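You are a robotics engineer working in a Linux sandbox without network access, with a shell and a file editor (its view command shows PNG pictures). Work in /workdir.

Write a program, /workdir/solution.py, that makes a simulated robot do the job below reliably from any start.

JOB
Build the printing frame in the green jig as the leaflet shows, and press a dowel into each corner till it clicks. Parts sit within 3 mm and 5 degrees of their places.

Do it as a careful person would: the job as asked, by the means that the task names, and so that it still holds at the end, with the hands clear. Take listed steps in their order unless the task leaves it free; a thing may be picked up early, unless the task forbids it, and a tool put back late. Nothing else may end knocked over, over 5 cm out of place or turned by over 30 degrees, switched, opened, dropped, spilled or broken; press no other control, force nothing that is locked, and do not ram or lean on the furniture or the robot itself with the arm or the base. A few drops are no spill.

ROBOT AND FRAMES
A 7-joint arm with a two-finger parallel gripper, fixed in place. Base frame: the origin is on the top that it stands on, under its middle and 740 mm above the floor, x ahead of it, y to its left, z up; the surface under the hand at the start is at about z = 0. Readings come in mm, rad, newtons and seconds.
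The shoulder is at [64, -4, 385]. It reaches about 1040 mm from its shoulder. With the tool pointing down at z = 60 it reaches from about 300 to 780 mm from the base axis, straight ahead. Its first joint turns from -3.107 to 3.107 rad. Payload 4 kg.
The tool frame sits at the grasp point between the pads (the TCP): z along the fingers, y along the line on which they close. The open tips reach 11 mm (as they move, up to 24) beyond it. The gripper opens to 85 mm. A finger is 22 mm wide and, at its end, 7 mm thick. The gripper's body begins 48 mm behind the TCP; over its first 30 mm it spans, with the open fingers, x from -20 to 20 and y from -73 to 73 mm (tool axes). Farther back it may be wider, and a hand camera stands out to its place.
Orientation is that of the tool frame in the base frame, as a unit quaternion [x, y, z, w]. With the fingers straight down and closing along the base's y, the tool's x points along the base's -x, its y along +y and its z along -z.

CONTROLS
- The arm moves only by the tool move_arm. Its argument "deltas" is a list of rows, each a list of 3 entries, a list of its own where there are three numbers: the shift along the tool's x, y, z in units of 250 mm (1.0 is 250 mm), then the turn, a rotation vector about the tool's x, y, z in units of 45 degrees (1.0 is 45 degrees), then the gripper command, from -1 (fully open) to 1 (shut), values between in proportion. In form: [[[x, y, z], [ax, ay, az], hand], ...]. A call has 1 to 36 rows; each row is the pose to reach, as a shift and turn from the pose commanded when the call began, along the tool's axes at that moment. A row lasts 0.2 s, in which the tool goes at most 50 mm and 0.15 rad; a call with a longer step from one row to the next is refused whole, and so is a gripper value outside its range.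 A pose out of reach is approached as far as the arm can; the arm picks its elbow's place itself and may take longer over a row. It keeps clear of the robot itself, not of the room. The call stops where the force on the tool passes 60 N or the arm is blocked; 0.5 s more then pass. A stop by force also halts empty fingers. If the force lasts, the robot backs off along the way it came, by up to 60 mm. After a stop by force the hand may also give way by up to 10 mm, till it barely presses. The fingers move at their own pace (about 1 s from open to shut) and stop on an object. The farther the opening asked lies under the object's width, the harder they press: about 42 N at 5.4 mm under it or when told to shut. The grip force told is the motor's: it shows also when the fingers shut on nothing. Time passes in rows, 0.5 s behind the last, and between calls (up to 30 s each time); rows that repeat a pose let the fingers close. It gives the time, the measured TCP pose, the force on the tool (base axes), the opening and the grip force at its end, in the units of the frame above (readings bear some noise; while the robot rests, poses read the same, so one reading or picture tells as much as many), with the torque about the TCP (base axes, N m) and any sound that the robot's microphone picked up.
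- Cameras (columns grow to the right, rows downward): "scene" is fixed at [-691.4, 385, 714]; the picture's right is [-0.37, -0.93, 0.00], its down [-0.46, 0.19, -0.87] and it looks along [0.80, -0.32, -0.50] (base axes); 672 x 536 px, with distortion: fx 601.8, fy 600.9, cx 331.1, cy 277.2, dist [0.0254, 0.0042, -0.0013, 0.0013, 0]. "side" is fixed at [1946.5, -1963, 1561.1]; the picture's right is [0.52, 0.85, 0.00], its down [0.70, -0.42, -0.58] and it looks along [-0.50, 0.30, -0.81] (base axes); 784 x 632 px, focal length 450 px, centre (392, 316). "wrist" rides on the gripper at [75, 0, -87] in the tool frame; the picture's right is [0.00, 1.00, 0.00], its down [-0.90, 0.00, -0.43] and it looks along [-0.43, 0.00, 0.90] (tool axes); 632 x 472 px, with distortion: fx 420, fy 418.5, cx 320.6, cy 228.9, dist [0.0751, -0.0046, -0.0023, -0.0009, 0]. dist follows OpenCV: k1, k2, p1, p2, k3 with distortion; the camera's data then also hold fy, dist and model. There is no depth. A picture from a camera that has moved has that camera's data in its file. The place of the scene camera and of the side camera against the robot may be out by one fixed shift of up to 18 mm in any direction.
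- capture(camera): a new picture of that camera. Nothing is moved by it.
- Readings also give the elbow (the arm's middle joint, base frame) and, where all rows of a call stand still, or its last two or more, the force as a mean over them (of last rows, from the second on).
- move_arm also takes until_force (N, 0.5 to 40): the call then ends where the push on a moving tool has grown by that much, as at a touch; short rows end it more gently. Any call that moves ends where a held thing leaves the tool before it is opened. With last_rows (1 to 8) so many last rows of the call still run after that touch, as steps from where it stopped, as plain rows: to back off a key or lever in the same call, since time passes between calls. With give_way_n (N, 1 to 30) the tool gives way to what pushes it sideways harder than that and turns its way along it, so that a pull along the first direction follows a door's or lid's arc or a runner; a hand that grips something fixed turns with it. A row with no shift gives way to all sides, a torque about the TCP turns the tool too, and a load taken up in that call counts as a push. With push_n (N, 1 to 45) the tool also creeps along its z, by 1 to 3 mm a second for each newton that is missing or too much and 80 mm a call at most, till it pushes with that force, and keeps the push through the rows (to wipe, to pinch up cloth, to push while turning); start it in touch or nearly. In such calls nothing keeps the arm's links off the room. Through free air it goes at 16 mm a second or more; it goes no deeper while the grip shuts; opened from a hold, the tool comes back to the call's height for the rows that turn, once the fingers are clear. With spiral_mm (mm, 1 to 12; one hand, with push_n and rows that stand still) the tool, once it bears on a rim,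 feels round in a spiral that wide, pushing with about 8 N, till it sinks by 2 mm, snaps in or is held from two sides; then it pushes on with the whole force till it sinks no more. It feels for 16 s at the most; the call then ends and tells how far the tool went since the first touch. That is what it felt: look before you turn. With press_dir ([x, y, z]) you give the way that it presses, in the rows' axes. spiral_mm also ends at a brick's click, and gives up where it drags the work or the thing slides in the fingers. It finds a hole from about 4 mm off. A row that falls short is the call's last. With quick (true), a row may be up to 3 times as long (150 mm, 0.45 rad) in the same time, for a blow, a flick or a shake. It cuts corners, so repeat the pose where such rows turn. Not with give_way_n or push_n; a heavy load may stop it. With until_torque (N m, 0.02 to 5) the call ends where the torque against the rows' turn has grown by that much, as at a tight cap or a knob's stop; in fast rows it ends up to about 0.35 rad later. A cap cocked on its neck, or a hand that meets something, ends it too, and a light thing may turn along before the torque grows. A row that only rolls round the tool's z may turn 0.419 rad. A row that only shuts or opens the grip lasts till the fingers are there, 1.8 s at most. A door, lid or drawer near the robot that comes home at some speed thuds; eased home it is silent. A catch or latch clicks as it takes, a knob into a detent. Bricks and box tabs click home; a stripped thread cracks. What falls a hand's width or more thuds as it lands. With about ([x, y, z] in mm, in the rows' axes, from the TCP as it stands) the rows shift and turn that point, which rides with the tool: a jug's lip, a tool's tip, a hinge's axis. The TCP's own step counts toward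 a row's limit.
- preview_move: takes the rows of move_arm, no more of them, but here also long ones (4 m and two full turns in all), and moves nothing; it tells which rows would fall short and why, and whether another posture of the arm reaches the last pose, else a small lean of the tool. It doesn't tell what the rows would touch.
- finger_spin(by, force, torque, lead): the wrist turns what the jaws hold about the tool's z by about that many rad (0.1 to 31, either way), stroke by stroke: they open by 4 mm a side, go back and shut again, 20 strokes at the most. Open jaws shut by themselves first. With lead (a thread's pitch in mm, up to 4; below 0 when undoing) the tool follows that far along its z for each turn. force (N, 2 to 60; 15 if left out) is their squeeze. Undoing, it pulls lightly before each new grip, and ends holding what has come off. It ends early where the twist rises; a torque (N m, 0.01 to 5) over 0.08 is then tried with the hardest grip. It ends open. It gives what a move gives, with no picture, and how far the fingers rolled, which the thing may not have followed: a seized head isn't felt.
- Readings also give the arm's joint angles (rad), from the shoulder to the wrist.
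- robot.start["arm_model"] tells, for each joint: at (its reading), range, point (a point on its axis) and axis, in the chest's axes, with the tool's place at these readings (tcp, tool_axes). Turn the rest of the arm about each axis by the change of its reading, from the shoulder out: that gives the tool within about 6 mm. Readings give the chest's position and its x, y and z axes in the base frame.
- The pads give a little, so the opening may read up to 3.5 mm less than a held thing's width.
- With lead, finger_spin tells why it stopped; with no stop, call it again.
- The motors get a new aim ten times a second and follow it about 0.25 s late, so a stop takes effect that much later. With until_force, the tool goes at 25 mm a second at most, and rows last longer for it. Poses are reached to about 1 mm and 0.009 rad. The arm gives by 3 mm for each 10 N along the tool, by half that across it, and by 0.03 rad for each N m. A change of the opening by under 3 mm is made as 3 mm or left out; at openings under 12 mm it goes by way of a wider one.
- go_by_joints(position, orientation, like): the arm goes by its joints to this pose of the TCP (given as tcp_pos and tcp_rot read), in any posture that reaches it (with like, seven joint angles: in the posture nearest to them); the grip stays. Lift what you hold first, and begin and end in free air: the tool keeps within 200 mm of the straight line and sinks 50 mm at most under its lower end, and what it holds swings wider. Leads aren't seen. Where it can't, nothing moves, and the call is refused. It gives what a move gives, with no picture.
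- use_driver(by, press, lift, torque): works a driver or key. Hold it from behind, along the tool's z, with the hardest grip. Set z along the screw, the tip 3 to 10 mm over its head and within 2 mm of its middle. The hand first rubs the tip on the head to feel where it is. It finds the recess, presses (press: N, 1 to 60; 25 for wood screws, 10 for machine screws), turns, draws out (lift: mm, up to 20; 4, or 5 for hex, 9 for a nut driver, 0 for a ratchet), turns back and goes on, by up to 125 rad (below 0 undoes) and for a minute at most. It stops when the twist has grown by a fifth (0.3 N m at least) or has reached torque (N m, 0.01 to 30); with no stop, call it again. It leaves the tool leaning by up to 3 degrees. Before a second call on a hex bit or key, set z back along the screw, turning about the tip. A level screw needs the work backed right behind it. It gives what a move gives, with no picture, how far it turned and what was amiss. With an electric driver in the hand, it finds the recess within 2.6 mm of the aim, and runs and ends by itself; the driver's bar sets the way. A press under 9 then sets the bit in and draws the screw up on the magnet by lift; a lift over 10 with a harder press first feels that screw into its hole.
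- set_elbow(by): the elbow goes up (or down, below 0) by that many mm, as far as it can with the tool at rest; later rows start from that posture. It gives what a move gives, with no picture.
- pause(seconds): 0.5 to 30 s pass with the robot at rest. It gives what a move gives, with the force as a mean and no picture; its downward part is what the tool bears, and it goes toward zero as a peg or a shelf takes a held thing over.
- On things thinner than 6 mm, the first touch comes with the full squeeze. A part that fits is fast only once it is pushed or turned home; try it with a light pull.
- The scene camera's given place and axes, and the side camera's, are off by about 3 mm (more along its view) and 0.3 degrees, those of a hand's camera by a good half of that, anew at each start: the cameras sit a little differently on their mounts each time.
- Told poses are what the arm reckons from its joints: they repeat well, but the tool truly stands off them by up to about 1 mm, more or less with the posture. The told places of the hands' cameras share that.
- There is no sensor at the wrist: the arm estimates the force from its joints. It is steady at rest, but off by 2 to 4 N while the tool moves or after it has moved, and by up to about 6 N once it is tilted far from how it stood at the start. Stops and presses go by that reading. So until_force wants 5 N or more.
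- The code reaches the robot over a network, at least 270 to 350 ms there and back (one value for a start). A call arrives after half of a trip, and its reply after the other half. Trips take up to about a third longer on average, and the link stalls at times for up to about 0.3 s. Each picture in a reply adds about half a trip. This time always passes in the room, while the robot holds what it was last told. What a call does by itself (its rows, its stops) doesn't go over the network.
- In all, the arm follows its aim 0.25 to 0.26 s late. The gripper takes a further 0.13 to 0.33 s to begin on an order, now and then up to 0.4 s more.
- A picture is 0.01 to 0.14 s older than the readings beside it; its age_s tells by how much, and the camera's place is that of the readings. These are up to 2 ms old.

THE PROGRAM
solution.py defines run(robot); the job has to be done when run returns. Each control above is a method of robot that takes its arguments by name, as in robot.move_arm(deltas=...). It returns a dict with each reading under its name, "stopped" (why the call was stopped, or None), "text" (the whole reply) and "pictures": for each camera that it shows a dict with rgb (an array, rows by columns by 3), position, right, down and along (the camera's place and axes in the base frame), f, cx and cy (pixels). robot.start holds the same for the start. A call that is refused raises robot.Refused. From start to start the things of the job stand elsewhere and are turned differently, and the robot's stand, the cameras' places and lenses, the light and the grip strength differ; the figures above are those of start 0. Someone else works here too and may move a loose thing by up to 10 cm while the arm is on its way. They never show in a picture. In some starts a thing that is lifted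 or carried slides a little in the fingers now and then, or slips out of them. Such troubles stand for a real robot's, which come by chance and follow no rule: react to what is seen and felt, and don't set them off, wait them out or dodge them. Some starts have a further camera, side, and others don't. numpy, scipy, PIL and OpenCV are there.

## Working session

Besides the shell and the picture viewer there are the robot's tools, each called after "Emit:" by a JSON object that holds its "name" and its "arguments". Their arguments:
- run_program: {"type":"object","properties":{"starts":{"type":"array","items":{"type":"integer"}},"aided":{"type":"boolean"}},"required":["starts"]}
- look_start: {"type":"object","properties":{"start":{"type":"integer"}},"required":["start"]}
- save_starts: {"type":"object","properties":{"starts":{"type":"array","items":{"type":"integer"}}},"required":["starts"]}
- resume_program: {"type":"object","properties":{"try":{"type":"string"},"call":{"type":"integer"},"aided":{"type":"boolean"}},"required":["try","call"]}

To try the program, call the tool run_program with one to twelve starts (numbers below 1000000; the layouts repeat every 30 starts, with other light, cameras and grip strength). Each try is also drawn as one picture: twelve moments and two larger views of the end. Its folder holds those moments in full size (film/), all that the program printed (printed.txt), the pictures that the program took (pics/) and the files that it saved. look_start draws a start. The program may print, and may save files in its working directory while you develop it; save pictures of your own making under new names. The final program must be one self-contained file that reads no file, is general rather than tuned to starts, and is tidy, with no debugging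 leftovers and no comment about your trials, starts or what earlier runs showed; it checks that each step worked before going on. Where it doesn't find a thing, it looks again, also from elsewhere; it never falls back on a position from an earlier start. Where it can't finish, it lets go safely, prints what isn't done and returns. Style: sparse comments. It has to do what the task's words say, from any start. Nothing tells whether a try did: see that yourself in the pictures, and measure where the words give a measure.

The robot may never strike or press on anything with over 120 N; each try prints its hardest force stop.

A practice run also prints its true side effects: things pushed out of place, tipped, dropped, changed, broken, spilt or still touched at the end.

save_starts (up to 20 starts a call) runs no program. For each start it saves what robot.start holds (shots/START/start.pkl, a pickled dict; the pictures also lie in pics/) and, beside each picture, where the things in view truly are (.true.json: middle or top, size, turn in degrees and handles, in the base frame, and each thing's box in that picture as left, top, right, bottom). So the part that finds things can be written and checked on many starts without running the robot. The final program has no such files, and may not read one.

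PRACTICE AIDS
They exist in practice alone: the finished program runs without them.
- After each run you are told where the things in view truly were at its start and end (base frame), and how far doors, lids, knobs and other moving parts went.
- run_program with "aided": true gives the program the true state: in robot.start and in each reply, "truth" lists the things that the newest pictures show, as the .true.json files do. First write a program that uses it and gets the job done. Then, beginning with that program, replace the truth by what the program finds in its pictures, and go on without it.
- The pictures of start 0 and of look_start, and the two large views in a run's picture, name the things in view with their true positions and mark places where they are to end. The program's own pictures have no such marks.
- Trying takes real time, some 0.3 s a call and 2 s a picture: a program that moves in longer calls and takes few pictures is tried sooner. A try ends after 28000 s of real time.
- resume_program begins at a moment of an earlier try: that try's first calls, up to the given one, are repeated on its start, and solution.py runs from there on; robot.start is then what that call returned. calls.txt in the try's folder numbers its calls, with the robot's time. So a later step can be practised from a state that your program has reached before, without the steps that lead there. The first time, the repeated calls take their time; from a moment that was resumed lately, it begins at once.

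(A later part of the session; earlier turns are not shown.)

View /workdir/v/a.png

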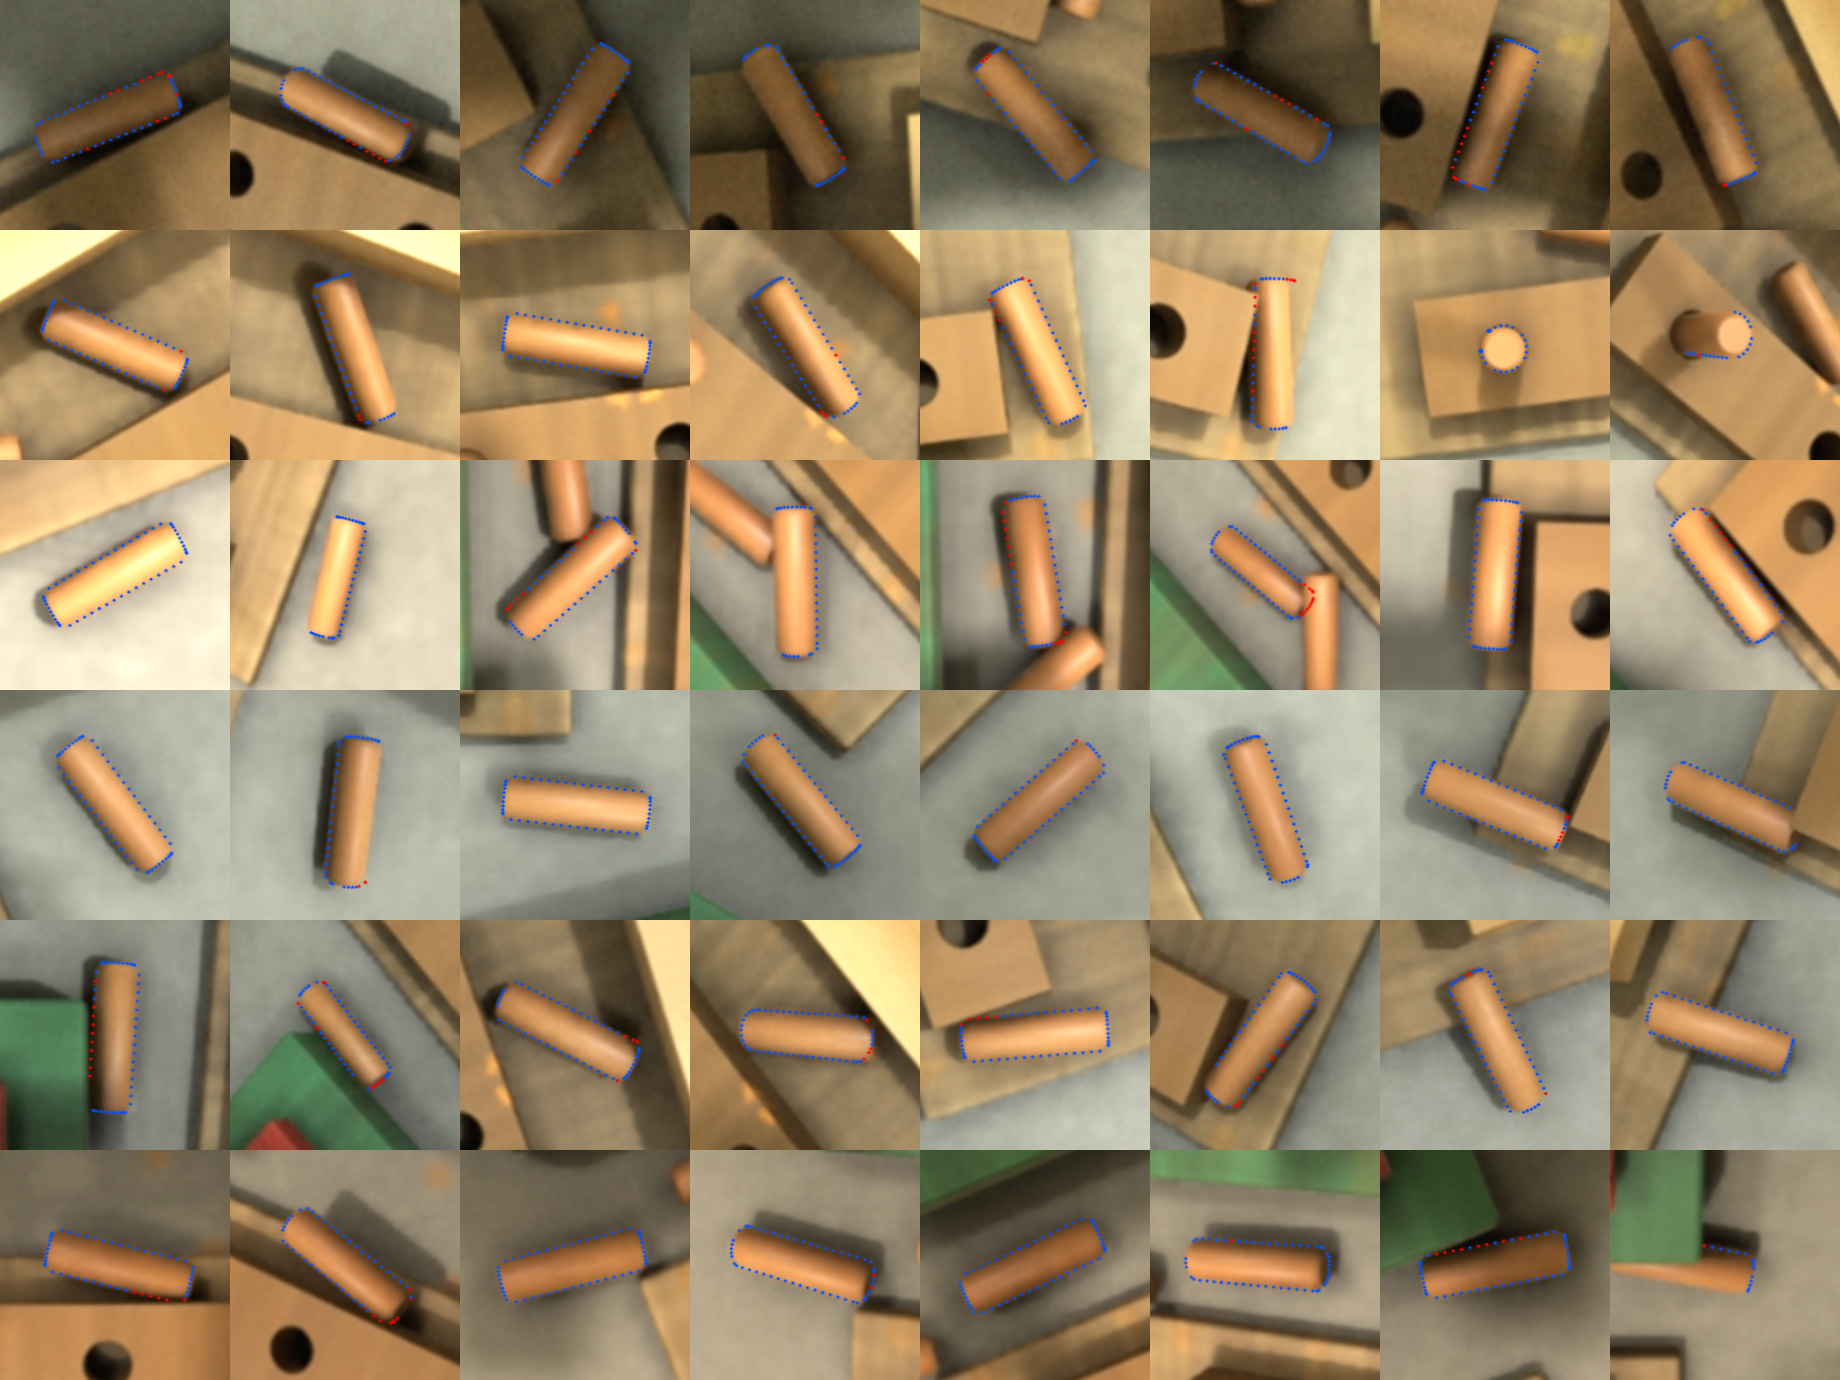

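```bash
cd /workdir && ls && ls src && wc -l src/*.py && cat src/00_head.py src/10_parts.py
```

```text
dev.py
exp_common.py
lay.py
lib.py
mont.py
o1.txt
o2.txt
pics
px.npz
runs
shots
solution.py
src
start0
t1.py
t2.py
t3.py
t4.py
truth.json
v
00_head.py
10_parts.py
20_kin.py
25_plan.py
30_arm.py
40_view.py
45_fit.py
50_find.py
60_look.py
   96 src/00_head.py
  162 src/10_parts.py
   83 src/20_kin.py
  156 src/25_plan.py
   82 src/30_arm.py
  120 src/40_view.py
  114 src/45_fit.py
  303 src/50_find.py
  105 src/60_look.py
 1221 total
"""Builds the printing frame in the jig: two long bars, two short bars, four dowels.

Lengths are in mm and angles in rad. A pose is a 4 x 4 matrix in the base frame.
"""
import copy

import cv2
import numpy as np
from scipy import ndimage
from scipy.spatial.transform import Rotation

UP = np.array([0.0, 0.0, 1.0])
DEG = np.pi / 180


class Trouble(Exception):
    """A step did not work out."""


# ---------------------------------------------------------------- geometry

def norm(v):
    return np.linalg.norm(v, axis=-1)


def unit(v):
    v = np.asarray(v, float)
    return v / np.maximum(norm(v), 1e-12)[..., None]


def wrap(a, period=2 * np.pi):
    return (a + period / 2) % period - period / 2


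def pose(p=(0, 0, 0), R=np.eye(3)):
    T = np.eye(4)
    T[:3, :3], T[:3, 3] = R, p
    return T


def shift(x=0.0, y=0.0, z=0.0):
    return pose((x, y, z))


def turn(x=0.0, y=0.0, z=0.0):
    return pose(R=Rotation.from_rotvec([x, y, z]).as_matrix())


def flat(x, y, z, yaw):
    return shift(x, y, z) @ turn(z=yaw)


def inv(T):
    return pose(-T[:3, :3].T @ T[:3, 3], T[:3, :3].T)


def apply(T, points):
    return np.asarray(points, float) @ T[:3, :3].T + T[:3, 3]


def rotvec(T):
    return Rotation.from_matrix(T[:3, :3]).as_rotvec()


def heading(T):
    return np.arctan2(T[1, 0], T[0, 0])


def raised(T, dz):
    return shift(z=dz) @ T


def blend(A, B, t):
    R = A[:3, :3] @ Rotation.from_rotvec(t * rotvec(inv(A) @ B)).as_matrix()
    return pose((1 - t) * A[:3, 3] + t * B[:3, 3], R)


def grid(*axes):
    return np.stack(np.meshgrid(*axes, indexing="ij"), -1).reshape(-1, len(axes))


def span(a, b, step):
    return np.linspace(a, b, max(2, int(np.ceil(abs(b - a) / step)) + 1))


def ramp(x, zero, one):
    return np.clip((x - zero) / (one - zero), 0, 1)


def box_distance(points, centre, half):
    d = np.abs(points - centre) - half
    return norm(np.maximum(d, 0)) + np.minimum(d.max(-1), 0)


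DOWNWARD = turn(x=np.pi)


# ---------------------------------------------------------------- parts

DECK, STOP_TOP = 20.0, 31.0
BAR_WIDTH, BAR_HEIGHT, LAP = 28.0, 24.0, 28.5
HOLE_RADIUS = 5.15
FRAME_TOP = DECK + BAR_HEIGHT
DOWEL_LENGTH, DOWEL_RADIUS = 34.0, 5.0
BOARD = 6.0
LEAFLET_SLOPE = 55 * DEG

# Weights of red, green and blue that make a material stand out from what lies beside it.
GREEN, RED, PALE, WOOD, BRIGHT = (-2, 2, 0), (1, -0.2, 0), (1.2, 0, -0.4), (1.5, 0, -1.5), (0.3, 0.4, 0.3)
PINK = (3, -3.6, 0.3)


class Box:
    """A box with rounded edges, for collisions and lines of sight."""

    def __init__(self, T, half, radius=0.0):
        self.T, self.half, self.radius = T, np.array(half, float), radius

    def moved(self, T):
        return Box(T @ self.T, self.half, self.radius)

    def distance(self, points):
        return box_distance((points - self.T[:3, 3]) @ self.T[:3, :3], 0, self.half) - self.radius

    def hides(self, eye, points):
        R, half = self.T[:3, :3], self.half + 0.8 * self.radius - 0.2
        origin, ray = (eye - self.T[:3, 3]) @ R, (points - eye) @ R + 1e-9
        a, b = (-half - origin) / ray, (half - origin) / ray
        near, far = np.minimum(a, b).max(-1), np.maximum(a, b).min(-1)
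        return (near < far) & (near < 1) & (far > 0)


def block(x, y, z):
    low, high = np.sort(np.array([x, y, z], float), 1).T
    return Box(pose((low + high) / 2), (high - low) / 2)


class Shape:
    """A part in its own frame: its boxes, and points along the edges of its faces."""

    def __init__(self, *boxes):
        self.boxes = list(boxes)
        self.edges = np.zeros((0, 5, 3))
        self.outline, self.worth = np.zeros(0, bool), np.zeros(0)

    def add(self, points, face, flank, signal, outline=False):
        along = unit(np.cross(face, flank))
        rows = np.stack(np.broadcast_arrays(points, along, face, flank, np.array(signal, float)), 1)
        self.edges = np.r_[self.edges, rows]
        self.outline = np.r_[self.outline, np.full(len(rows), outline)]
        self.worth = np.r_[self.worth, np.ones(len(rows))]

    def line(self, a, b, face, flank, signal, step):
        length = norm(np.subtract(b, a))
        t = (span(2, length - 2, step) / length)[:, None]
        self.add((1 - t) * a + t * np.array(b, float), np.array(face, float), np.array(flank, float), signal)

    def rim(self, corners, z, signal, step):
        """The edges of a top face, with its corners given counter-clockwise."""
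        corners = np.c_[corners, np.full(len(corners), z)]
        for a, b in zip(corners, np.roll(corners, -1, 0)):
            self.line(a, b, UP, unit(np.cross(b - a, UP)), signal, step)

    def hole(self, x, y, z, radius):
        ring = circle(20)
        self.add((x, y, z) + radius * ring, UP, -ring, PALE)


def circle(n, phase=0.0):
    a = (np.arange(n) + phase) * 2 * np.pi / n
    return np.c_[np.cos(a), np.sin(a), np.zeros(n)]


def rectangle(x, y):
    (a, b), (c, d) = sorted(x), sorted(y)
    return np.array([(a, c), (b, c), (b, d), (a, d)], float)


def jig_shape():
    shape = Shape(block((-175, 175), (-125, 125), (0, DECK)))
    shape.rim(rectangle((-175, 175), (-125, 125)), DECK, GREEN, 8)
    angle = np.array([(158, 108), (129, 108), (129, 101), (151, 101), (151, 79), (158, 79)]) - 0.2
    for u, v in grid([-1, 1], [-1, 1]):
        inner = (80 * u, 100 * u), (63.2 * v, 71.2 * v)
        shape.rim((angle * (u, v))[::u * v], STOP_TOP, RED, 2.5)
        shape.rim(rectangle(*inner), 29, RED, 2.5)
        for x, y in (inner, ((129 * u, 158 * u), (101 * v, 108 * v)), ((151 * u, 158 * u), (79 * v, 108 * v))):
            shape.boxes.append(block(x, y, (DECK, STOP_TOP)))
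    return shape


def bar_shape(length, laps_up):
    end, side, top = length / 2, BAR_WIDTH / 2, BAR_HEIGHT / 2
    shoulder, full = end - LAP, top if not laps_up else -top
    shape = Shape(block((-end, end), (-side, side), (0, full)), block((-shoulder, shoulder), (-side, side), (0, -full)))
    shape.length, shape.hole_at = length, end - side
    reach = shoulder if laps_up else end
    shape.rim(rectangle((-reach, reach), (-side, side)), top, PALE, 3.5)
    for s in (-1, 1):
        shape.hole(s * shape.hole_at, 0, 0 if laps_up else top, HOLE_RADIUS)
        if laps_up:
            shape.line((s * end, -side, 0), (s * end, side, 0), UP, (s, 0, 0), PALE, 3.5)
            for y in (-side, side):
                shape.line((s * shoulder, y, 0), (s * end, y, 0), UP, (0, np.sign(y), 0), PALE, 3.5)
    shape.worth[np.abs(shape.edges[:, 3, 0]) > 0.01] = 2.5
    return shape


def dowel_shape():
    end, r, chamfer = DOWEL_LENGTH / 2, DOWEL_RADIUS, 1.0
    shape = Shape(Box(np.eye(4), (0, 0, end - 4), r))
    shape.length = DOWEL_LENGTH
    ring, left, right = circle(24), circle(24, -0.5), circle(24, 0.5)
    for z in span(2 - end, end - 2, 2):
        shape.add(r * ring + z * UP, left, right, PINK, True)
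        shape.add(r * ring + z * UP, right, left, PINK, True)
    for s in (-1, 1):
        axis = np.tile(s * UP, (24, 1))
        bevel = unit(ring + axis)
        for points, a, b in (((r - chamfer) * ring + end * axis, axis, bevel),
                             (r * ring + (end - chamfer) * axis, bevel, ring)):
            shape.add(points, a, b, PINK, True)
            shape.add(points, b, a, PINK, True)
    return shape


def rack_shape():
    """The rack, with the board that it stands on."""
    shape = Shape(block((-25, 155), (-115, 115), (0, BOARD)), block((-14, 14), (-95, 95), (BOARD, 18)))
    shape.rim(rectangle((-25, 155), (-115, 115)), BOARD, WOOD, 8)
    shape.rim(rectangle((-14, 14), (-95, 95)), 18, WOOD, 5)
    for y in (-75, -25, 25, 75):
        shape.hole(0, y, 18, 5.5)
    return shape


def leaflet_shape():
    shape = Shape(block((-210, 210), (-157, 157), (-162, 0)))
    shape.rim(rectangle((-210, 210), (-157, 157)), 0, BRIGHT, 12)
    return shape


JIG, RACK, LEAFLET, DOWEL = jig_shape(), rack_shape(), leaflet_shape(), dowel_shape()
LONG, SHORT = bar_shape(300, True), bar_shape(200, False)


class Part:
    def __init__(self, shape, T):
        self.shape, self.T = shape, T

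    @property
    def at(self):
        return self.T[:3, 3]

    @property
    def boxes(self):
        return [box.moved(self.T) for box in self.shape.boxes]
```

```bash
cd /workdir && cat src/20_kin.py src/25_plan.py src/30_arm.py
```

```text
# ---------------------------------------------------------------- kinematics

class Kinematics:
    """The arm as a chain of screw axes, taken at its upright zero posture."""

    def __init__(self, start):
        model = start["arm_model"]
        self.low, self.high = np.array(model["range"], float).T
        T = pose(start["chest position"], np.array(start["chest axes"], float).T)
        axes, points = [], []
        for axis, point, at in zip(model["axis"], model["point"], model["at"]):
            axes.append(T[:3, :3] @ unit(axis))
            points.append(apply(T, point))
            T = T @ pose(point) @ turn(*(-at * unit(axis))) @ inv(pose(point))
        self.axes, self.points = np.array(axes), np.array(points)
        tool = Rotation.from_matrix(np.array(model["tool_axes"], float).T).as_matrix()
        self.tool = T @ pose(model["tcp"], tool)
        self.skews = np.array([np.cross(np.eye(3), a) for a in self.axes])
        heights = self.points[:, 2]
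        self.shoulder = np.r_[self.points[0, :2], heights[1]]
        self.upper, self.fore = heights[3] - heights[1], heights[5] - heights[3]
        self.hand = self.tool[2, 3] - heights[5]

    def forward(self, q):
        """Tool poses, joint points and joint axes for rows of joint angles."""
        q = np.atleast_2d(q)
        R, t = np.tile(np.eye(3), (len(q), 1, 1)), np.zeros((len(q), 3))
        points, axes = [], []
        for K, point, axis, a in zip(self.skews, self.points, self.axes, q.T[:, :, None, None]):
            points.append(R @ point + t)
            axes.append(R @ axis)
            R = R @ (np.eye(3) + np.sin(a) * K + (1 - np.cos(a)) * (K @ K))
            t = points[-1] - R @ point
        T = np.tile(np.eye(4), (len(q), 1, 1))
        T[:, :3, :3], T[:, :3, 3] = R, t
        return T @ self.tool, np.stack(points, 1), np.stack(axes, 1)

    def settle(self, q, goal, rounds=6):
        """Least joint change that brings each row of q to the goal; also whether it got there."""
        q = np.array(np.atleast_2d(q), float)
        for k in range(rounds + 1):
            T, points, axes = self.forward(q)
            spin = Rotation.from_matrix(goal[:3, :3] @ T[:, :3, :3].transpose(0, 2, 1)).as_rotvec()
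            error = np.c_[goal[:3, 3] - T[:, :3, 3], 300 * spin]
            if k == rounds or norm(error).max() < 0.05:
                return q, norm(error) < 0.5
            J = np.concatenate([np.cross(axes, T[:, None, :3, 3] - points), 300 * axes], 2)
            gram = J.transpose(0, 2, 1) @ J + 9 * np.eye(6)
            q += np.clip((J @ np.linalg.solve(gram, error[..., None]))[..., 0], -0.3, 0.3)

    def slack(self, q):
        """Room to the nearest joint limit."""
        return np.minimum(q - self.low, self.high - q).min(-1)

    def postures(self, goal, swivels=np.arange(-75, 76, 15) * DEG):
        """Elbow-up postures that reach the goal."""
        line = goal[:3, 3] - self.hand * goal[:3, 2] - self.shoulder
        d = norm(line)
        bend = (d * d - self.upper ** 2 - self.fore ** 2) / (2 * self.upper * self.fore)
        if not np.cos(self.high[3]) < bend < np.cos(0.25):
            return np.zeros((0, 7))
        line /= d
        top = unit(UP - line * line[2])
        out = np.outer(np.cos(swivels), top) + np.outer(np.sin(swivels), np.cross(line, top))
        along = (self.upper ** 2 + d * d - self.fore ** 2) / (2 * d)
        elbow = along * line + np.sqrt(self.upper ** 2 - along ** 2) * out
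        q = np.zeros((len(swivels), 7))
        q[:, 0] = np.arctan2(elbow[:, 1], elbow[:, 0])
        q[:, 1] = np.arccos(elbow[:, 2] / self.upper)
        back = np.cos(q[:, 0] - np.arctan2(line[1], line[0])) < -0.3
        q[back, 0], q[back, 1] = wrap(q[back, 0] + np.pi), -q[back, 1]
        fore = Rotation.from_euler("ZY", q[:, :2]).inv().apply(d * line - elbow)
        q[:, 2], q[:, 3] = -np.arctan2(fore[:, 1], fore[:, 0]), np.arccos(bend)
        arm = Rotation.from_euler("ZY", q[:, :2]) * Rotation.from_euler("ZY", q[:, 2:4] * [-1, 1])
        W = arm.inv().as_matrix() @ goal[:3, :3] @ self.tool[:3, :3].T
        q[:, 4] = -np.arctan2(W[:, 1, 2], W[:, 0, 2])
        q[:, 5] = np.arccos(np.clip(W[:, 2, 2], -1, 1))
        q[:, 6] = -np.arctan2(W[:, 2, 1], -W[:, 2, 0])
        flipped = q * [1, 1, 1, 1, 1, -1, 1] + [0, 0, 0, 0, np.pi, 0, np.pi]
        q, there = self.settle(wrap(np.r_[q, flipped]), goal)
        return q[there & (self.slack(q) > 0.03)]


# ---------------------------------------------------------------- collisions and routes

PLATE = block((-90, 123), (-128, 221), (73, 103))
COLUMN = Box(shift(60, 0, 250), (0, 0, 150), 50)
STAND = [PLATE, block((-70, 130), (-95, 95), (0, 75)), Box(shift(-59, 169, 500), (0, 0, 400), 29),
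         Box(shift(-57, 169, 105), (40, 40, 8), 6), block((-90, 30), (115, 215), (790, 910))]
ARM_FLOOR, HAND_FLOOR = 60.0, 36.0


def tip_reach(opening):
    return np.interp(opening, [0, 14, 20, 30, 40, 60, 85], [24.2, 24.5, 24.4, 23.7, 22.4, 18.9, 11.0])


def rod(a, b, radius, step):
    t = span(0, 1, step / max(norm(np.subtract(b, a)), 1e-6))[:, None]
    return np.c_[(1 - t) * a + t * np.array(b, float), np.full(len(t), radius)]


def hand_spheres(opening, fine=False):
    """Rows of x, y, z, radius in the tool frame; with fine, the fingers are traced closely."""
    y, tip = opening / 2, tip_reach(opening)
    if fine:
        pad = grid(span(-11, 11, 3.7), [y, y + 7.3], tip - np.array([0, 3, 6, 10, 14, 19, 25, 31]))
        back = grid([-8, 0, 8], [y + 13.5], tip - np.array([8, 14, 22, 30]))
        finger = [np.c_[np.r_[pad, back], np.zeros(len(pad) + len(back))]]
    else:
        finger = [rod((0, y + 4, tip - 8), (0, y + 6, tip - 30), 14, 12)]
    finger += [rod((x, y + 7, tip - 46), (x, 14, -70), 9, 12) for x in (-11, 11)]
    finger += [rod((0, y + 24, tip - 48), (0, 57, -72 - opening / 6), 12, 12)]
    finger += [rod((60, 12, -150), (60, 32, -150), 22, 20), rod((-42, 9, -98), (-42, 9, -108), 22, 20)]
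    finger = np.concatenate(finger)
    body = [rod((0, 0, -105), (0, 0, -250), 41, 25), rod((0, -25, -72), (0, 25, -72), 24, 25),
            rod((82, -6, -99), (82, 6, -99), 20, 20)]
    return np.concatenate([finger, finger * [1, -1, 1, 1]] + body)


def placed(spheres, T):
    return np.c_[apply(T, spheres[:, :3]), spheres[:, 3]]


def clearance(spheres, boxes, floor=0.0):
    """Least distance from each set of spheres to the boxes and the floor."""
    points, radii = spheres[..., :3], spheres[..., 3]
    distance = points[..., 2] - floor
    low, high = points.reshape(-1, 3).min(0), points.reshape(-1, 3).max(0)
    for box in boxes:
        if box_distance(box.T[:3, 3], (low + high) / 2, (high - low) / 2) < norm(box.half) + box.radius + 90:
            distance = np.minimum(distance, box.distance(points))
    return (distance - radii).min(-1)


class Planner:
    """Finds postures and joint routes that keep the arm, the hand and its load clear."""

    def __init__(self, kinematics):
        self.kin = kinematics
        self.room, self.things = [], []
        self.random = np.random.default_rng(0)

    def arm_gap(self, points):
        def link(a, b, steps, radii):
            t = np.array(steps)[:, None]
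            centres = (1 - t) * points[:, None, a] + t * points[:, None, b]
            return np.concatenate([centres, np.tile(np.array(radii)[:, None], (len(points), 1, 1))], -1)
        upper = link(1, 3, np.linspace(0.2, 1, 9), [52] * 7 + [60, 66])
        fore = link(3, 5, np.linspace(0.15, 1, 8), [58, 50, 46, 44, 44, 46, 52, 58])
        return np.minimum(clearance(upper, STAND + self.room, ARM_FLOOR),
                          clearance(fore, STAND + self.room + [COLUMN], ARM_FLOOR))

    def gap(self, q, load):
        T, points, _ = self.kin.forward(q)
        spheres = np.tile(load, (len(T), 1, 1))
        spheres[..., :3] = load[:, :3] @ T[:, :3, :3].transpose(0, 2, 1) + T[:, None, :3, 3]
        return np.minimum(self.arm_gap(points), clearance(spheres, STAND + self.room + self.things + [COLUMN], HAND_FLOOR))

    def follow(self, poses, q=None):
        """First and last postures of the ways to trace all the poses, with their costs, best first."""
        first = self.kin.postures(poses[0]) if q is None else np.atleast_2d(q)
        q, cost, alive = first, np.zeros(len(first)), np.arange(len(first))
        for T in poses:
            if not len(alive):
                break
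            before = q
            q, there = self.kin.settle(q, T)
            slack, gap = self.kin.slack(q), self.arm_gap(self.kin.forward(q)[1])
            good = there & (slack > 0.05) & (gap > 14) & (q[:, 3] > 0.3) & (np.abs(q - before).max(1) < 0.7)
            strain = (0.5 * np.abs(q[:, 2]) + 6 * np.maximum(0, 0.3 - slack) + np.maximum(0, 50 - gap) / 15
                      + 6 * np.maximum(0, 0.4 - np.abs(q[:, 5])) + 4 * np.maximum(0, 0.7 - q[:, 3]))
            q, alive, cost = q[good], alive[good], np.maximum(cost, strain)[good]
        order = np.argsort(cost)
        return first[alive][order], q[order], cost[order]

    def passable(self, a, b, load, margin):
        n = int(np.abs(b - a).sum() / 0.035) + 2
        t = np.linspace(0, 1, n)[:, None]
        q = a + t * (b - a)
        if n > 16 and self.gap(q[4:-4:6], load).min() < min(margin):
            return False
        sweep = np.abs(b - a).sum()
        need = np.minimum(margin[1], np.minimum(margin[0] + 40 * sweep * t[:, 0], margin[2] + 40 * sweep * (1 - t[:, 0])))
        return bool((self.gap(q, load) >= need).all())

    def route(self, start, goal, load, margin=22.0):
        """Joint waypoints from start to goal, or None."""
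        def free(a, b):
            ends = np.minimum(self.gap(np.array([a, b]), load) - 1, margin)
            return self.passable(a, b, load, (ends[0], margin, ends[1]))

        if free(start, goal):
            return [goal]
        nodes, parents, sides = [start, goal], [None, None], [0, 1]
        low, high = np.minimum(start, goal), np.maximum(start, goal)
        for k in range(500):
            spread = np.array([0.3, 0.3, 0.5, 0.3, 0.3, 0.3, 0.3]) * min(0.4 + k / 40, 3)
            t = self.random.choice([0, 1, self.random.random(), self.random.random()])
            q = start + t * (goal - start) + self.random.normal(size=7) * spread
            if k % 3 == 2:
                q = self.random.uniform(low - spread, high + spread)
            q[1] -= self.random.uniform(0, 0.5)
            q = np.clip(q, self.kin.low + 0.15, self.kin.high - 0.15)
            if self.gap(q, load)[0] < margin + 5:
                continue
            links = []
            for side in (0, 1):
                near = sorted((i for i in range(len(nodes)) if sides[i] == side), key=lambda i: norm(nodes[i] - q))
                links.append(next((i for i in near[:2] if free(nodes[i], q)), None))
            if None not in links:
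                halves = [[], []]
                for half, i in zip(halves, links):
                    while i is not None:
                        half.append(nodes[i])
                        i = parents[i]
                return self.tighten(halves[0][::-1] + [q] + halves[1], free)[1:]
            for side, i in enumerate(links):
                if i is not None:
                    nodes.append(q), parents.append(i), sides.append(side)
        return None

    @staticmethod
    def tighten(path, free):
        for _ in range(3):
            i = 1
            while i < len(path) - 1:
                before, after = path[i - 1], path[i + 1]
                if free(before, after):
                    del path[i]
                    continue
                for joints in ([0, 1, 2, 3, 4, 5, 6], [4, 5, 6], [0, 2]):
                    q = path[i].copy()
                    q[joints] += 0.4 * ((before + after) / 2 - q)[joints]
                    if free(before, q) and free(q, after):
                        path[i] = q
                i += 1
        return path


# ---------------------------------------------------------------- arm

class Arm:
    """Absolute moves on top of the robot's relative ones."""

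    def __init__(self, robot):
        self.robot = robot
        self.kin = Kinematics(robot.start)
        self.planner = Planner(self.kin)
        self.sounds = ""
        self.note(robot.start)
        self.aim = self.T.copy()
        self.opening = min(self.width, 85.0)
        self.load = np.zeros((0, 4))

    def note(self, reply):
        self.reply = reply
        self.T = pose(reply["tcp_pos"], Rotation.from_quat(reply["tcp_rot"]).as_matrix())
        self.q = np.array(reply["joint angles"], float)
        self.width, self.force = reply["width"], np.array(reply["wrist_force"], float)
        self.stopped = reply["stopped"]
        self.sounds += " ".join(line for line in reply["text"].splitlines() if "click" in line)

    def spheres(self):
        return np.r_[hand_spheres(self.width), self.load]

    def rows(self, poses, **options):
        steps = [inv(self.aim) @ T for T in poses]
        hand = float(np.clip(1 - self.opening / 42.5, -1, 1))
        deltas = [[(D[:3, 3] / 250).tolist(), (rotvec(D) / (np.pi / 4)).tolist(), hand] for D in steps]
        self.note(self.robot.move_arm(deltas=deltas, **options))
        self.aim = poses[-1].copy()
        if self.stopped and "measured one" in self.stopped:
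            self.aim = self.T.copy()
        elif self.stopped or "push_n" in options:
            self.aim[:3, 3] = self.T[:3, 3]
        return not self.stopped

    def line(self, goal, step=30.0, dwell=0, **options):
        """Straight move; False where it was stopped."""
        poses = between(self.aim, goal, step) + [goal] * dwell
        return all(self.rows(poses[i:i + 36], **options) for i in range(0, len(poses), 36))

    def grip(self, opening):
        self.opening = opening
        self.rows([self.aim])

    def open(self, opening):
        if abs(self.width - opening) > 1.5:
            self.grip(opening)

    def go(self, goal, q):
        """Goes by a planned joint route to the posture q at the goal; False where there is no way."""
        route = self.planner.route(self.q, q, self.spheres())
        if route is None:
            return False
        for k, corner in enumerate(route):
            start = self.q
            parts = int(np.ceil(np.abs(corner - start).max() / 1.0 + 1e-6))
            for i in range(1, parts + 1):
                like = start + (corner - start) * i / parts
                T = goal if (k, i) == (len(route) - 1, parts) else self.kin.forward(like)[0][0]
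                try:
                    self.note(self.robot.go_by_joints(
                        position=T[:3, 3].tolist(), like=like.tolist(),
                        orientation=Rotation.from_matrix(T[:3, :3]).as_quat().tolist()))
                except self.robot.Refused as why:
                    log("refused", why, like)
                    return False
                self.aim = self.T.copy() if self.stopped else T.copy()
                if self.stopped or np.abs(self.q - like).max() > 0.3:
                    log("joint move off", self.stopped, self.q, like)
                    return False
        return True


def between(A, B, step):
    D = inv(A) @ B
    n = int(max(1, np.ceil(norm(D[:3, 3]) / step), np.ceil(norm(rotvec(D)) / min(0.12, step / 150))))
    return [blend(A, B, i / n) for i in range(1, n + 1)]
```

```bash
cd /workdir && cat src/40_view.py src/45_fit.py
```

```text
# ---------------------------------------------------------------- pictures

FINGER_ZONE = [block((-11.5, 11.5), (0, 8), (-39, 0.3)), block((-9, 9), (0, 14.5), (-50, -6)),
               block((-21, 21), (-2, 36), (-62, -37))]


def camera_pose(picture):
    axes = np.array([picture["right"], picture["down"], picture["along"]], float).T
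    return pose(picture["position"], Rotation.from_matrix(axes).as_matrix())


class Camera:
    """What holds for all wrist pictures: the mount, its error and the colour of the table."""

    def __init__(self, mount):
        self.mount, self.error = mount, np.eye(4)
        self.greys = []

    def grey(self):
        return np.median(self.greys, 0)


class View:
    """A wrist picture with its camera model."""

    def __init__(self, picture, camera, opening):
        self.camera, self.opening = camera, opening
        self.tool = camera_pose(picture) @ inv(camera.mount)
        self.focal = np.array([picture["f"], picture.get("fy", picture["f"])], float)
        self.centre = np.array([picture["cx"], picture["cy"]], float)
        self.dist = np.array(picture.get("dist", np.zeros(5)), float)
        self.size = np.array(picture["rgb"].shape[1::-1])
        self.raw = cv2.GaussianBlur(np.asarray(picture["rgb"], np.float32), (0, 0), 0.7) + 4
        self.free = self.beside_fingers()
        self.loaded = []
        self.balanced, self.images = None, {}

    def imagined(self, tool, opening=None):
        """What the camera would cover from another pose."""
        view = copy.copy(self)
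        view.tool, view.loaded = tool, []
        if opening is not None:
            view.opening = opening
            view.free = view.beside_fingers()
        return view

    @property
    def rgb(self):
        """Colours scaled so that the table is a middle grey."""
        if self.balanced is None:
            a, b, g = self.camera.grey()
            self.balanced = self.raw * (110 * np.exp([-a - g, -g, b - g])).astype(np.float32)
        return self.balanced

    def tones(self, blur=0.8):
        """Logarithms of red over green, green over blue, and green over the table's."""
        r, g, b = np.log(cv2.GaussianBlur(self.rgb, (0, 0), blur) / 110).transpose(2, 0, 1)
        return r - g, g - b, g

    def note_grey(self):
        r, g, b = np.log(cv2.blur(self.raw, (5, 5))[::6, ::6]).reshape(-1, 3).T
        uv = grid(*[np.arange(0, n, 6) for n in self.size[::-1]])[:, ::-1]
        radius = norm(self.on_level(uv, 0)[:, :2])
        table = (np.abs(r - g) < 0.11) & (np.abs(g - b - 0.12) < 0.16) & (g > np.median(g) - 0.2) & (radius < 750)
        self.camera.greys += np.c_[r - g, g - b, g][table][::5].tolist()

    @property
    def T(self):
        return self.tool @ self.camera.mount @ self.camera.error

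    @property
    def eye(self):
        return self.T[:3, 3]

    def pixels(self, c):
        depth = np.maximum(c[..., 2], 1.0)
        x, y = np.clip(c[..., 0] / depth, -2, 2), np.clip(c[..., 1] / depth, -2, 2)
        k1, k2, p1, p2, k3 = self.dist
        r = np.minimum(x * x + y * y, 2.0)
        gain = 1 + r * (k1 + r * (k2 + r * k3))
        return np.stack([x * gain + 2 * p1 * x * y + p2 * (r + 2 * x * x),
                         y * gain + p1 * (r + 2 * y * y) + 2 * p2 * x * y], -1) * self.focal + self.centre

    def project(self, points):
        return self.pixels(apply(inv(self.T), points))

    def rays(self, uv):
        K = np.array([[self.focal[0], 0, self.centre[0]], [0, self.focal[1], self.centre[1]], [0, 0, 1]])
        xy = cv2.undistortPoints(np.array(uv, float).reshape(-1, 1, 2), K, self.dist).reshape(-1, 2)
        return unit(np.c_[xy, np.ones(len(xy))] @ self.T[:3, :3].T)

    def on_level(self, uv, z):
        rays = self.rays(uv)
        return self.eye + rays * ((z - self.eye[2]) / np.minimum(rays[:, 2], -0.05))[:, None]

    def beside_fingers(self):
        mask = np.ones(self.size[::-1], np.float32)
        for side in (1, -1):
            for box in FINGER_ZONE:
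                corners = apply(box.T, grid(*[(-h, h) for h in box.half]))
                corners = (corners + [0, self.opening / 2, tip_reach(self.opening)]) * [1, side, 1]
                uv = self.project(apply(self.tool, corners))
                cv2.fillConvexPoly(mask, cv2.convexHull(np.round(uv).astype(np.int32)), 0)
        return cv2.erode(mask, np.ones((5, 5), np.uint8))

    def sample(self, image, uv):
        """Values of an image at pixel places of any shape; zero outside."""
        at = uv.reshape(-1, 2).astype(np.float32)
        n = len(at)
        at = np.r_[at, np.zeros((-n % 256 or 256, 2), np.float32)].reshape(-1, 256, 2)
        values = cv2.remap(image, at, None, cv2.INTER_LINEAR)
        return values.reshape(-1, *image.shape[2:])[:n].reshape(uv.shape[:-1] + image.shape[2:])

    def sees(self, points, boxes=()):
        seen = self.sample(self.free, self.project(points)) > 0.99
        for box in list(boxes) + self.loaded:
            seen &= ~box.hides(self.eye, points)
        return seen


# ---------------------------------------------------------------- fitting shapes to pictures

def twist(x):
    return pose(x[:3]) @ turn(*x[3:6])


class Match:
    """The picture's edges that lie across a shape's visible edge points."""

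    def __init__(self, view, shape, T, reach, others=()):
        self.view = view
        eye = apply(inv(T), view.eye)
        point, _, face, flank, _ = shape.edges.transpose(1, 0, 2)
        sight = unit(eye - point)
        facing, behind = (sight * face).sum(1), (sight * flank).sum(1)
        index = np.flatnonzero(np.where(shape.outline, (facing > 0) & (behind <= 0), facing > 0.15))
        points = apply(T, point[index] + 0.4 * sight[index])
        index = index[view.sees(points, [box.moved(T) for box in shape.boxes] + list(others))]
        point, along, face, flank, signal = shape.edges[index].transpose(1, 0, 2)
        uv = view.project(apply(T, point))
        tangent = view.project(apply(T, point + 0.5 * along)) - uv
        out = flank - face * (face * flank).sum(1, keepdims=True) + 1e-3 * face
        normal = unit(tangent[:, ::-1] * (1, -1))
        normal *= np.sign(((view.project(apply(T, point + 0.5 * unit(out))) - uv) * normal).sum(1))[:, None]
        scale = view.focal[0] / norm(eye - point)
        width = np.maximum(reach * scale, 2.0)
        offsets = np.arange(-1, 1.01, 0.5 / np.ceil(width.max(initial=2) + 2)) * np.ceil(width.max(initial=2) + 2)
        line = uv[:, None] + offsets[:, None] * normal[:, None]
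        side = unit(tangent)[:, None] * np.clip(0.6 * scale, 0.7, 2)[:, None, None]
        colours = sum(view.sample(view.rgb, line + k * side) for k in (-1, 0, 1)) / 3
        clear = ndimage.minimum_filter1d(view.sample(view.free, line), 9, axis=1) > 0.99
        drop = -2 * ndimage.gaussian_filter1d((colours * signal[:, None]).sum(2), 1.2, axis=1, order=1)
        light = colours.mean((1, 2))[:, None] + 10
        peak = clear & (np.abs(offsets) <= width[:, None]) & (drop > 0.025 * light)
        peak[:, 1:-1] &= (drop[:, 1:-1] >= drop[:, :-2]) & (drop[:, 1:-1] > drop[:, 2:])
        best = (peak * drop * np.exp(-0.7 * (offsets / width[:, None]) ** 2)).argmax(1).clip(1, len(offsets) - 2)
        rows = np.arange(len(best))
        a, b, c = drop[rows, best - 1], drop[rows, best], drop[rows, best + 1]
        found = peak[rows, best]
        offset = offsets[best] + 0.25 * (a - c) / np.minimum(a - 2 * b + c, -1e-6)
        self.expected = index[clear[:, len(offsets) // 2]]
        self.index, self.points, self.normal = index[found], point[found], normal[found]
        self.target = ((uv * normal).sum(1) + offset)[found]
        self.weight = np.clip(b / light[:, 0] / 0.1, 0.3, 1)[found]
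        self.scale, self.width = scale[found], width[found]

    def misses(self, T):
        """Pixels by which the shape at T lies outside the edges found."""
        return (self.view.project(apply(T, self.points)) * self.normal).sum(1) - self.target


def solve(misses, x, loose, weight, tolerance):
    """Robust least squares; x is in units of its prior spread. Also gives the spread that remains."""
    now = misses(x * loose)
    J = np.stack([misses((x + 0.01 * e) * loose) - now for e in np.eye(len(x))], 1) / 0.01
    step = np.zeros(len(x))
    for soften in (3, 2, 1.4, 1, 1, 1):
        w = weight / 0.5 ** 2 / (1 + ((now + J @ step) / (soften * tolerance)) ** 2) ** 2
        H = J.T @ (w[:, None] * J) + np.eye(len(x))
        step = -np.linalg.solve(H, J.T @ (w * now) + x)
    return x + step, np.sqrt(np.diag(np.linalg.inv(H))) * loose


class Fit:
    """Refines a shape's pose on the views. Each but the last may stand off a little, as the arm does."""

    def __init__(self, shape, T, views, loose, others=(), reaches=(6, 4, 2.5, 1.5, 1)):
        self.shape = shape
        loose = np.r_[loose[:3], np.radians(loose[3:]), np.full(3 * len(views) - 3, 0.4)]
        x = np.zeros(len(loose))

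        def poses(x):
            return [pose(offset) @ T @ twist(x) for offset in np.r_[x[6:], 0, 0, 0].reshape(-1, 3)]

        def misses(x):
            return np.concatenate([m.misses(P) for m, P in zip(self.matches, poses(x))])

        for reach in reaches:
            self.matches = [Match(v, shape, P, reach, others) for v, P in zip(views, poses(x * loose))]
            weight, width, scale = (np.concatenate([getattr(m, name) for m in self.matches])
                                    for name in ("weight", "width", "scale"))
            x, spread = solve(misses, x, loose, weight, 0.4 * width)
        self.poses = poses(x * loose)
        self.T, self.spread = self.poses[-1], np.r_[spread[:3], np.degrees(spread[3:6])]
        hits = [np.abs(m.misses(P)) < np.maximum(0.7, 0.5 * m.scale) for m, P in zip(self.matches, self.poses)]
        self.hits = [m.index[hit] for m, hit in zip(self.matches, hits)]
        self.count = sum(len(hit) for hit in self.hits)
        got = [shape.worth[hit].sum() for hit in self.hits]
        due = [shape.worth[m.expected].sum() for m in self.matches]
        self.share, self.last_share = sum(got) / max(sum(due), 20), got[-1] / max(due[-1], 20)


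def calibrate(camera, views, jig, boxes):
    """Finds the error of the camera's mount from views of the jig. Gives the jig's pose."""
    loose = np.r_[2, 2, 2, [0.15 * DEG] * 3, 5, 5, 0.4, 0.05 * DEG, 0.05 * DEG, 2 * DEG,
                  np.tile([0.4] * 3 + [0.03 * DEG] * 3, len(views))]
    x = np.zeros(len(loose))

    def poses(x):
        camera.error = twist(x)
        return [jig @ twist(x[6:]) @ twist(off) for off in x[12:].reshape(-1, 6)]

    def misses(x):
        return np.concatenate([m.misses(T) for m, T in zip(matches, poses(x))])

    for reach in (5, 3, 2, 1.2, 0.8):
        matches = [Match(view, JIG, T, reach, boxes) for view, T in zip(views, poses(x * loose))]
        weight, width = (np.concatenate([getattr(m, name) for m in matches]) for name in ("weight", "width"))
        x, _ = solve(misses, x, loose, weight, 0.4 * width)
    camera.error = twist(x * loose)
    log("camera", (x * loose)[:3], np.degrees(x * loose)[3:6])
    return jig @ twist((x * loose)[6:])
```

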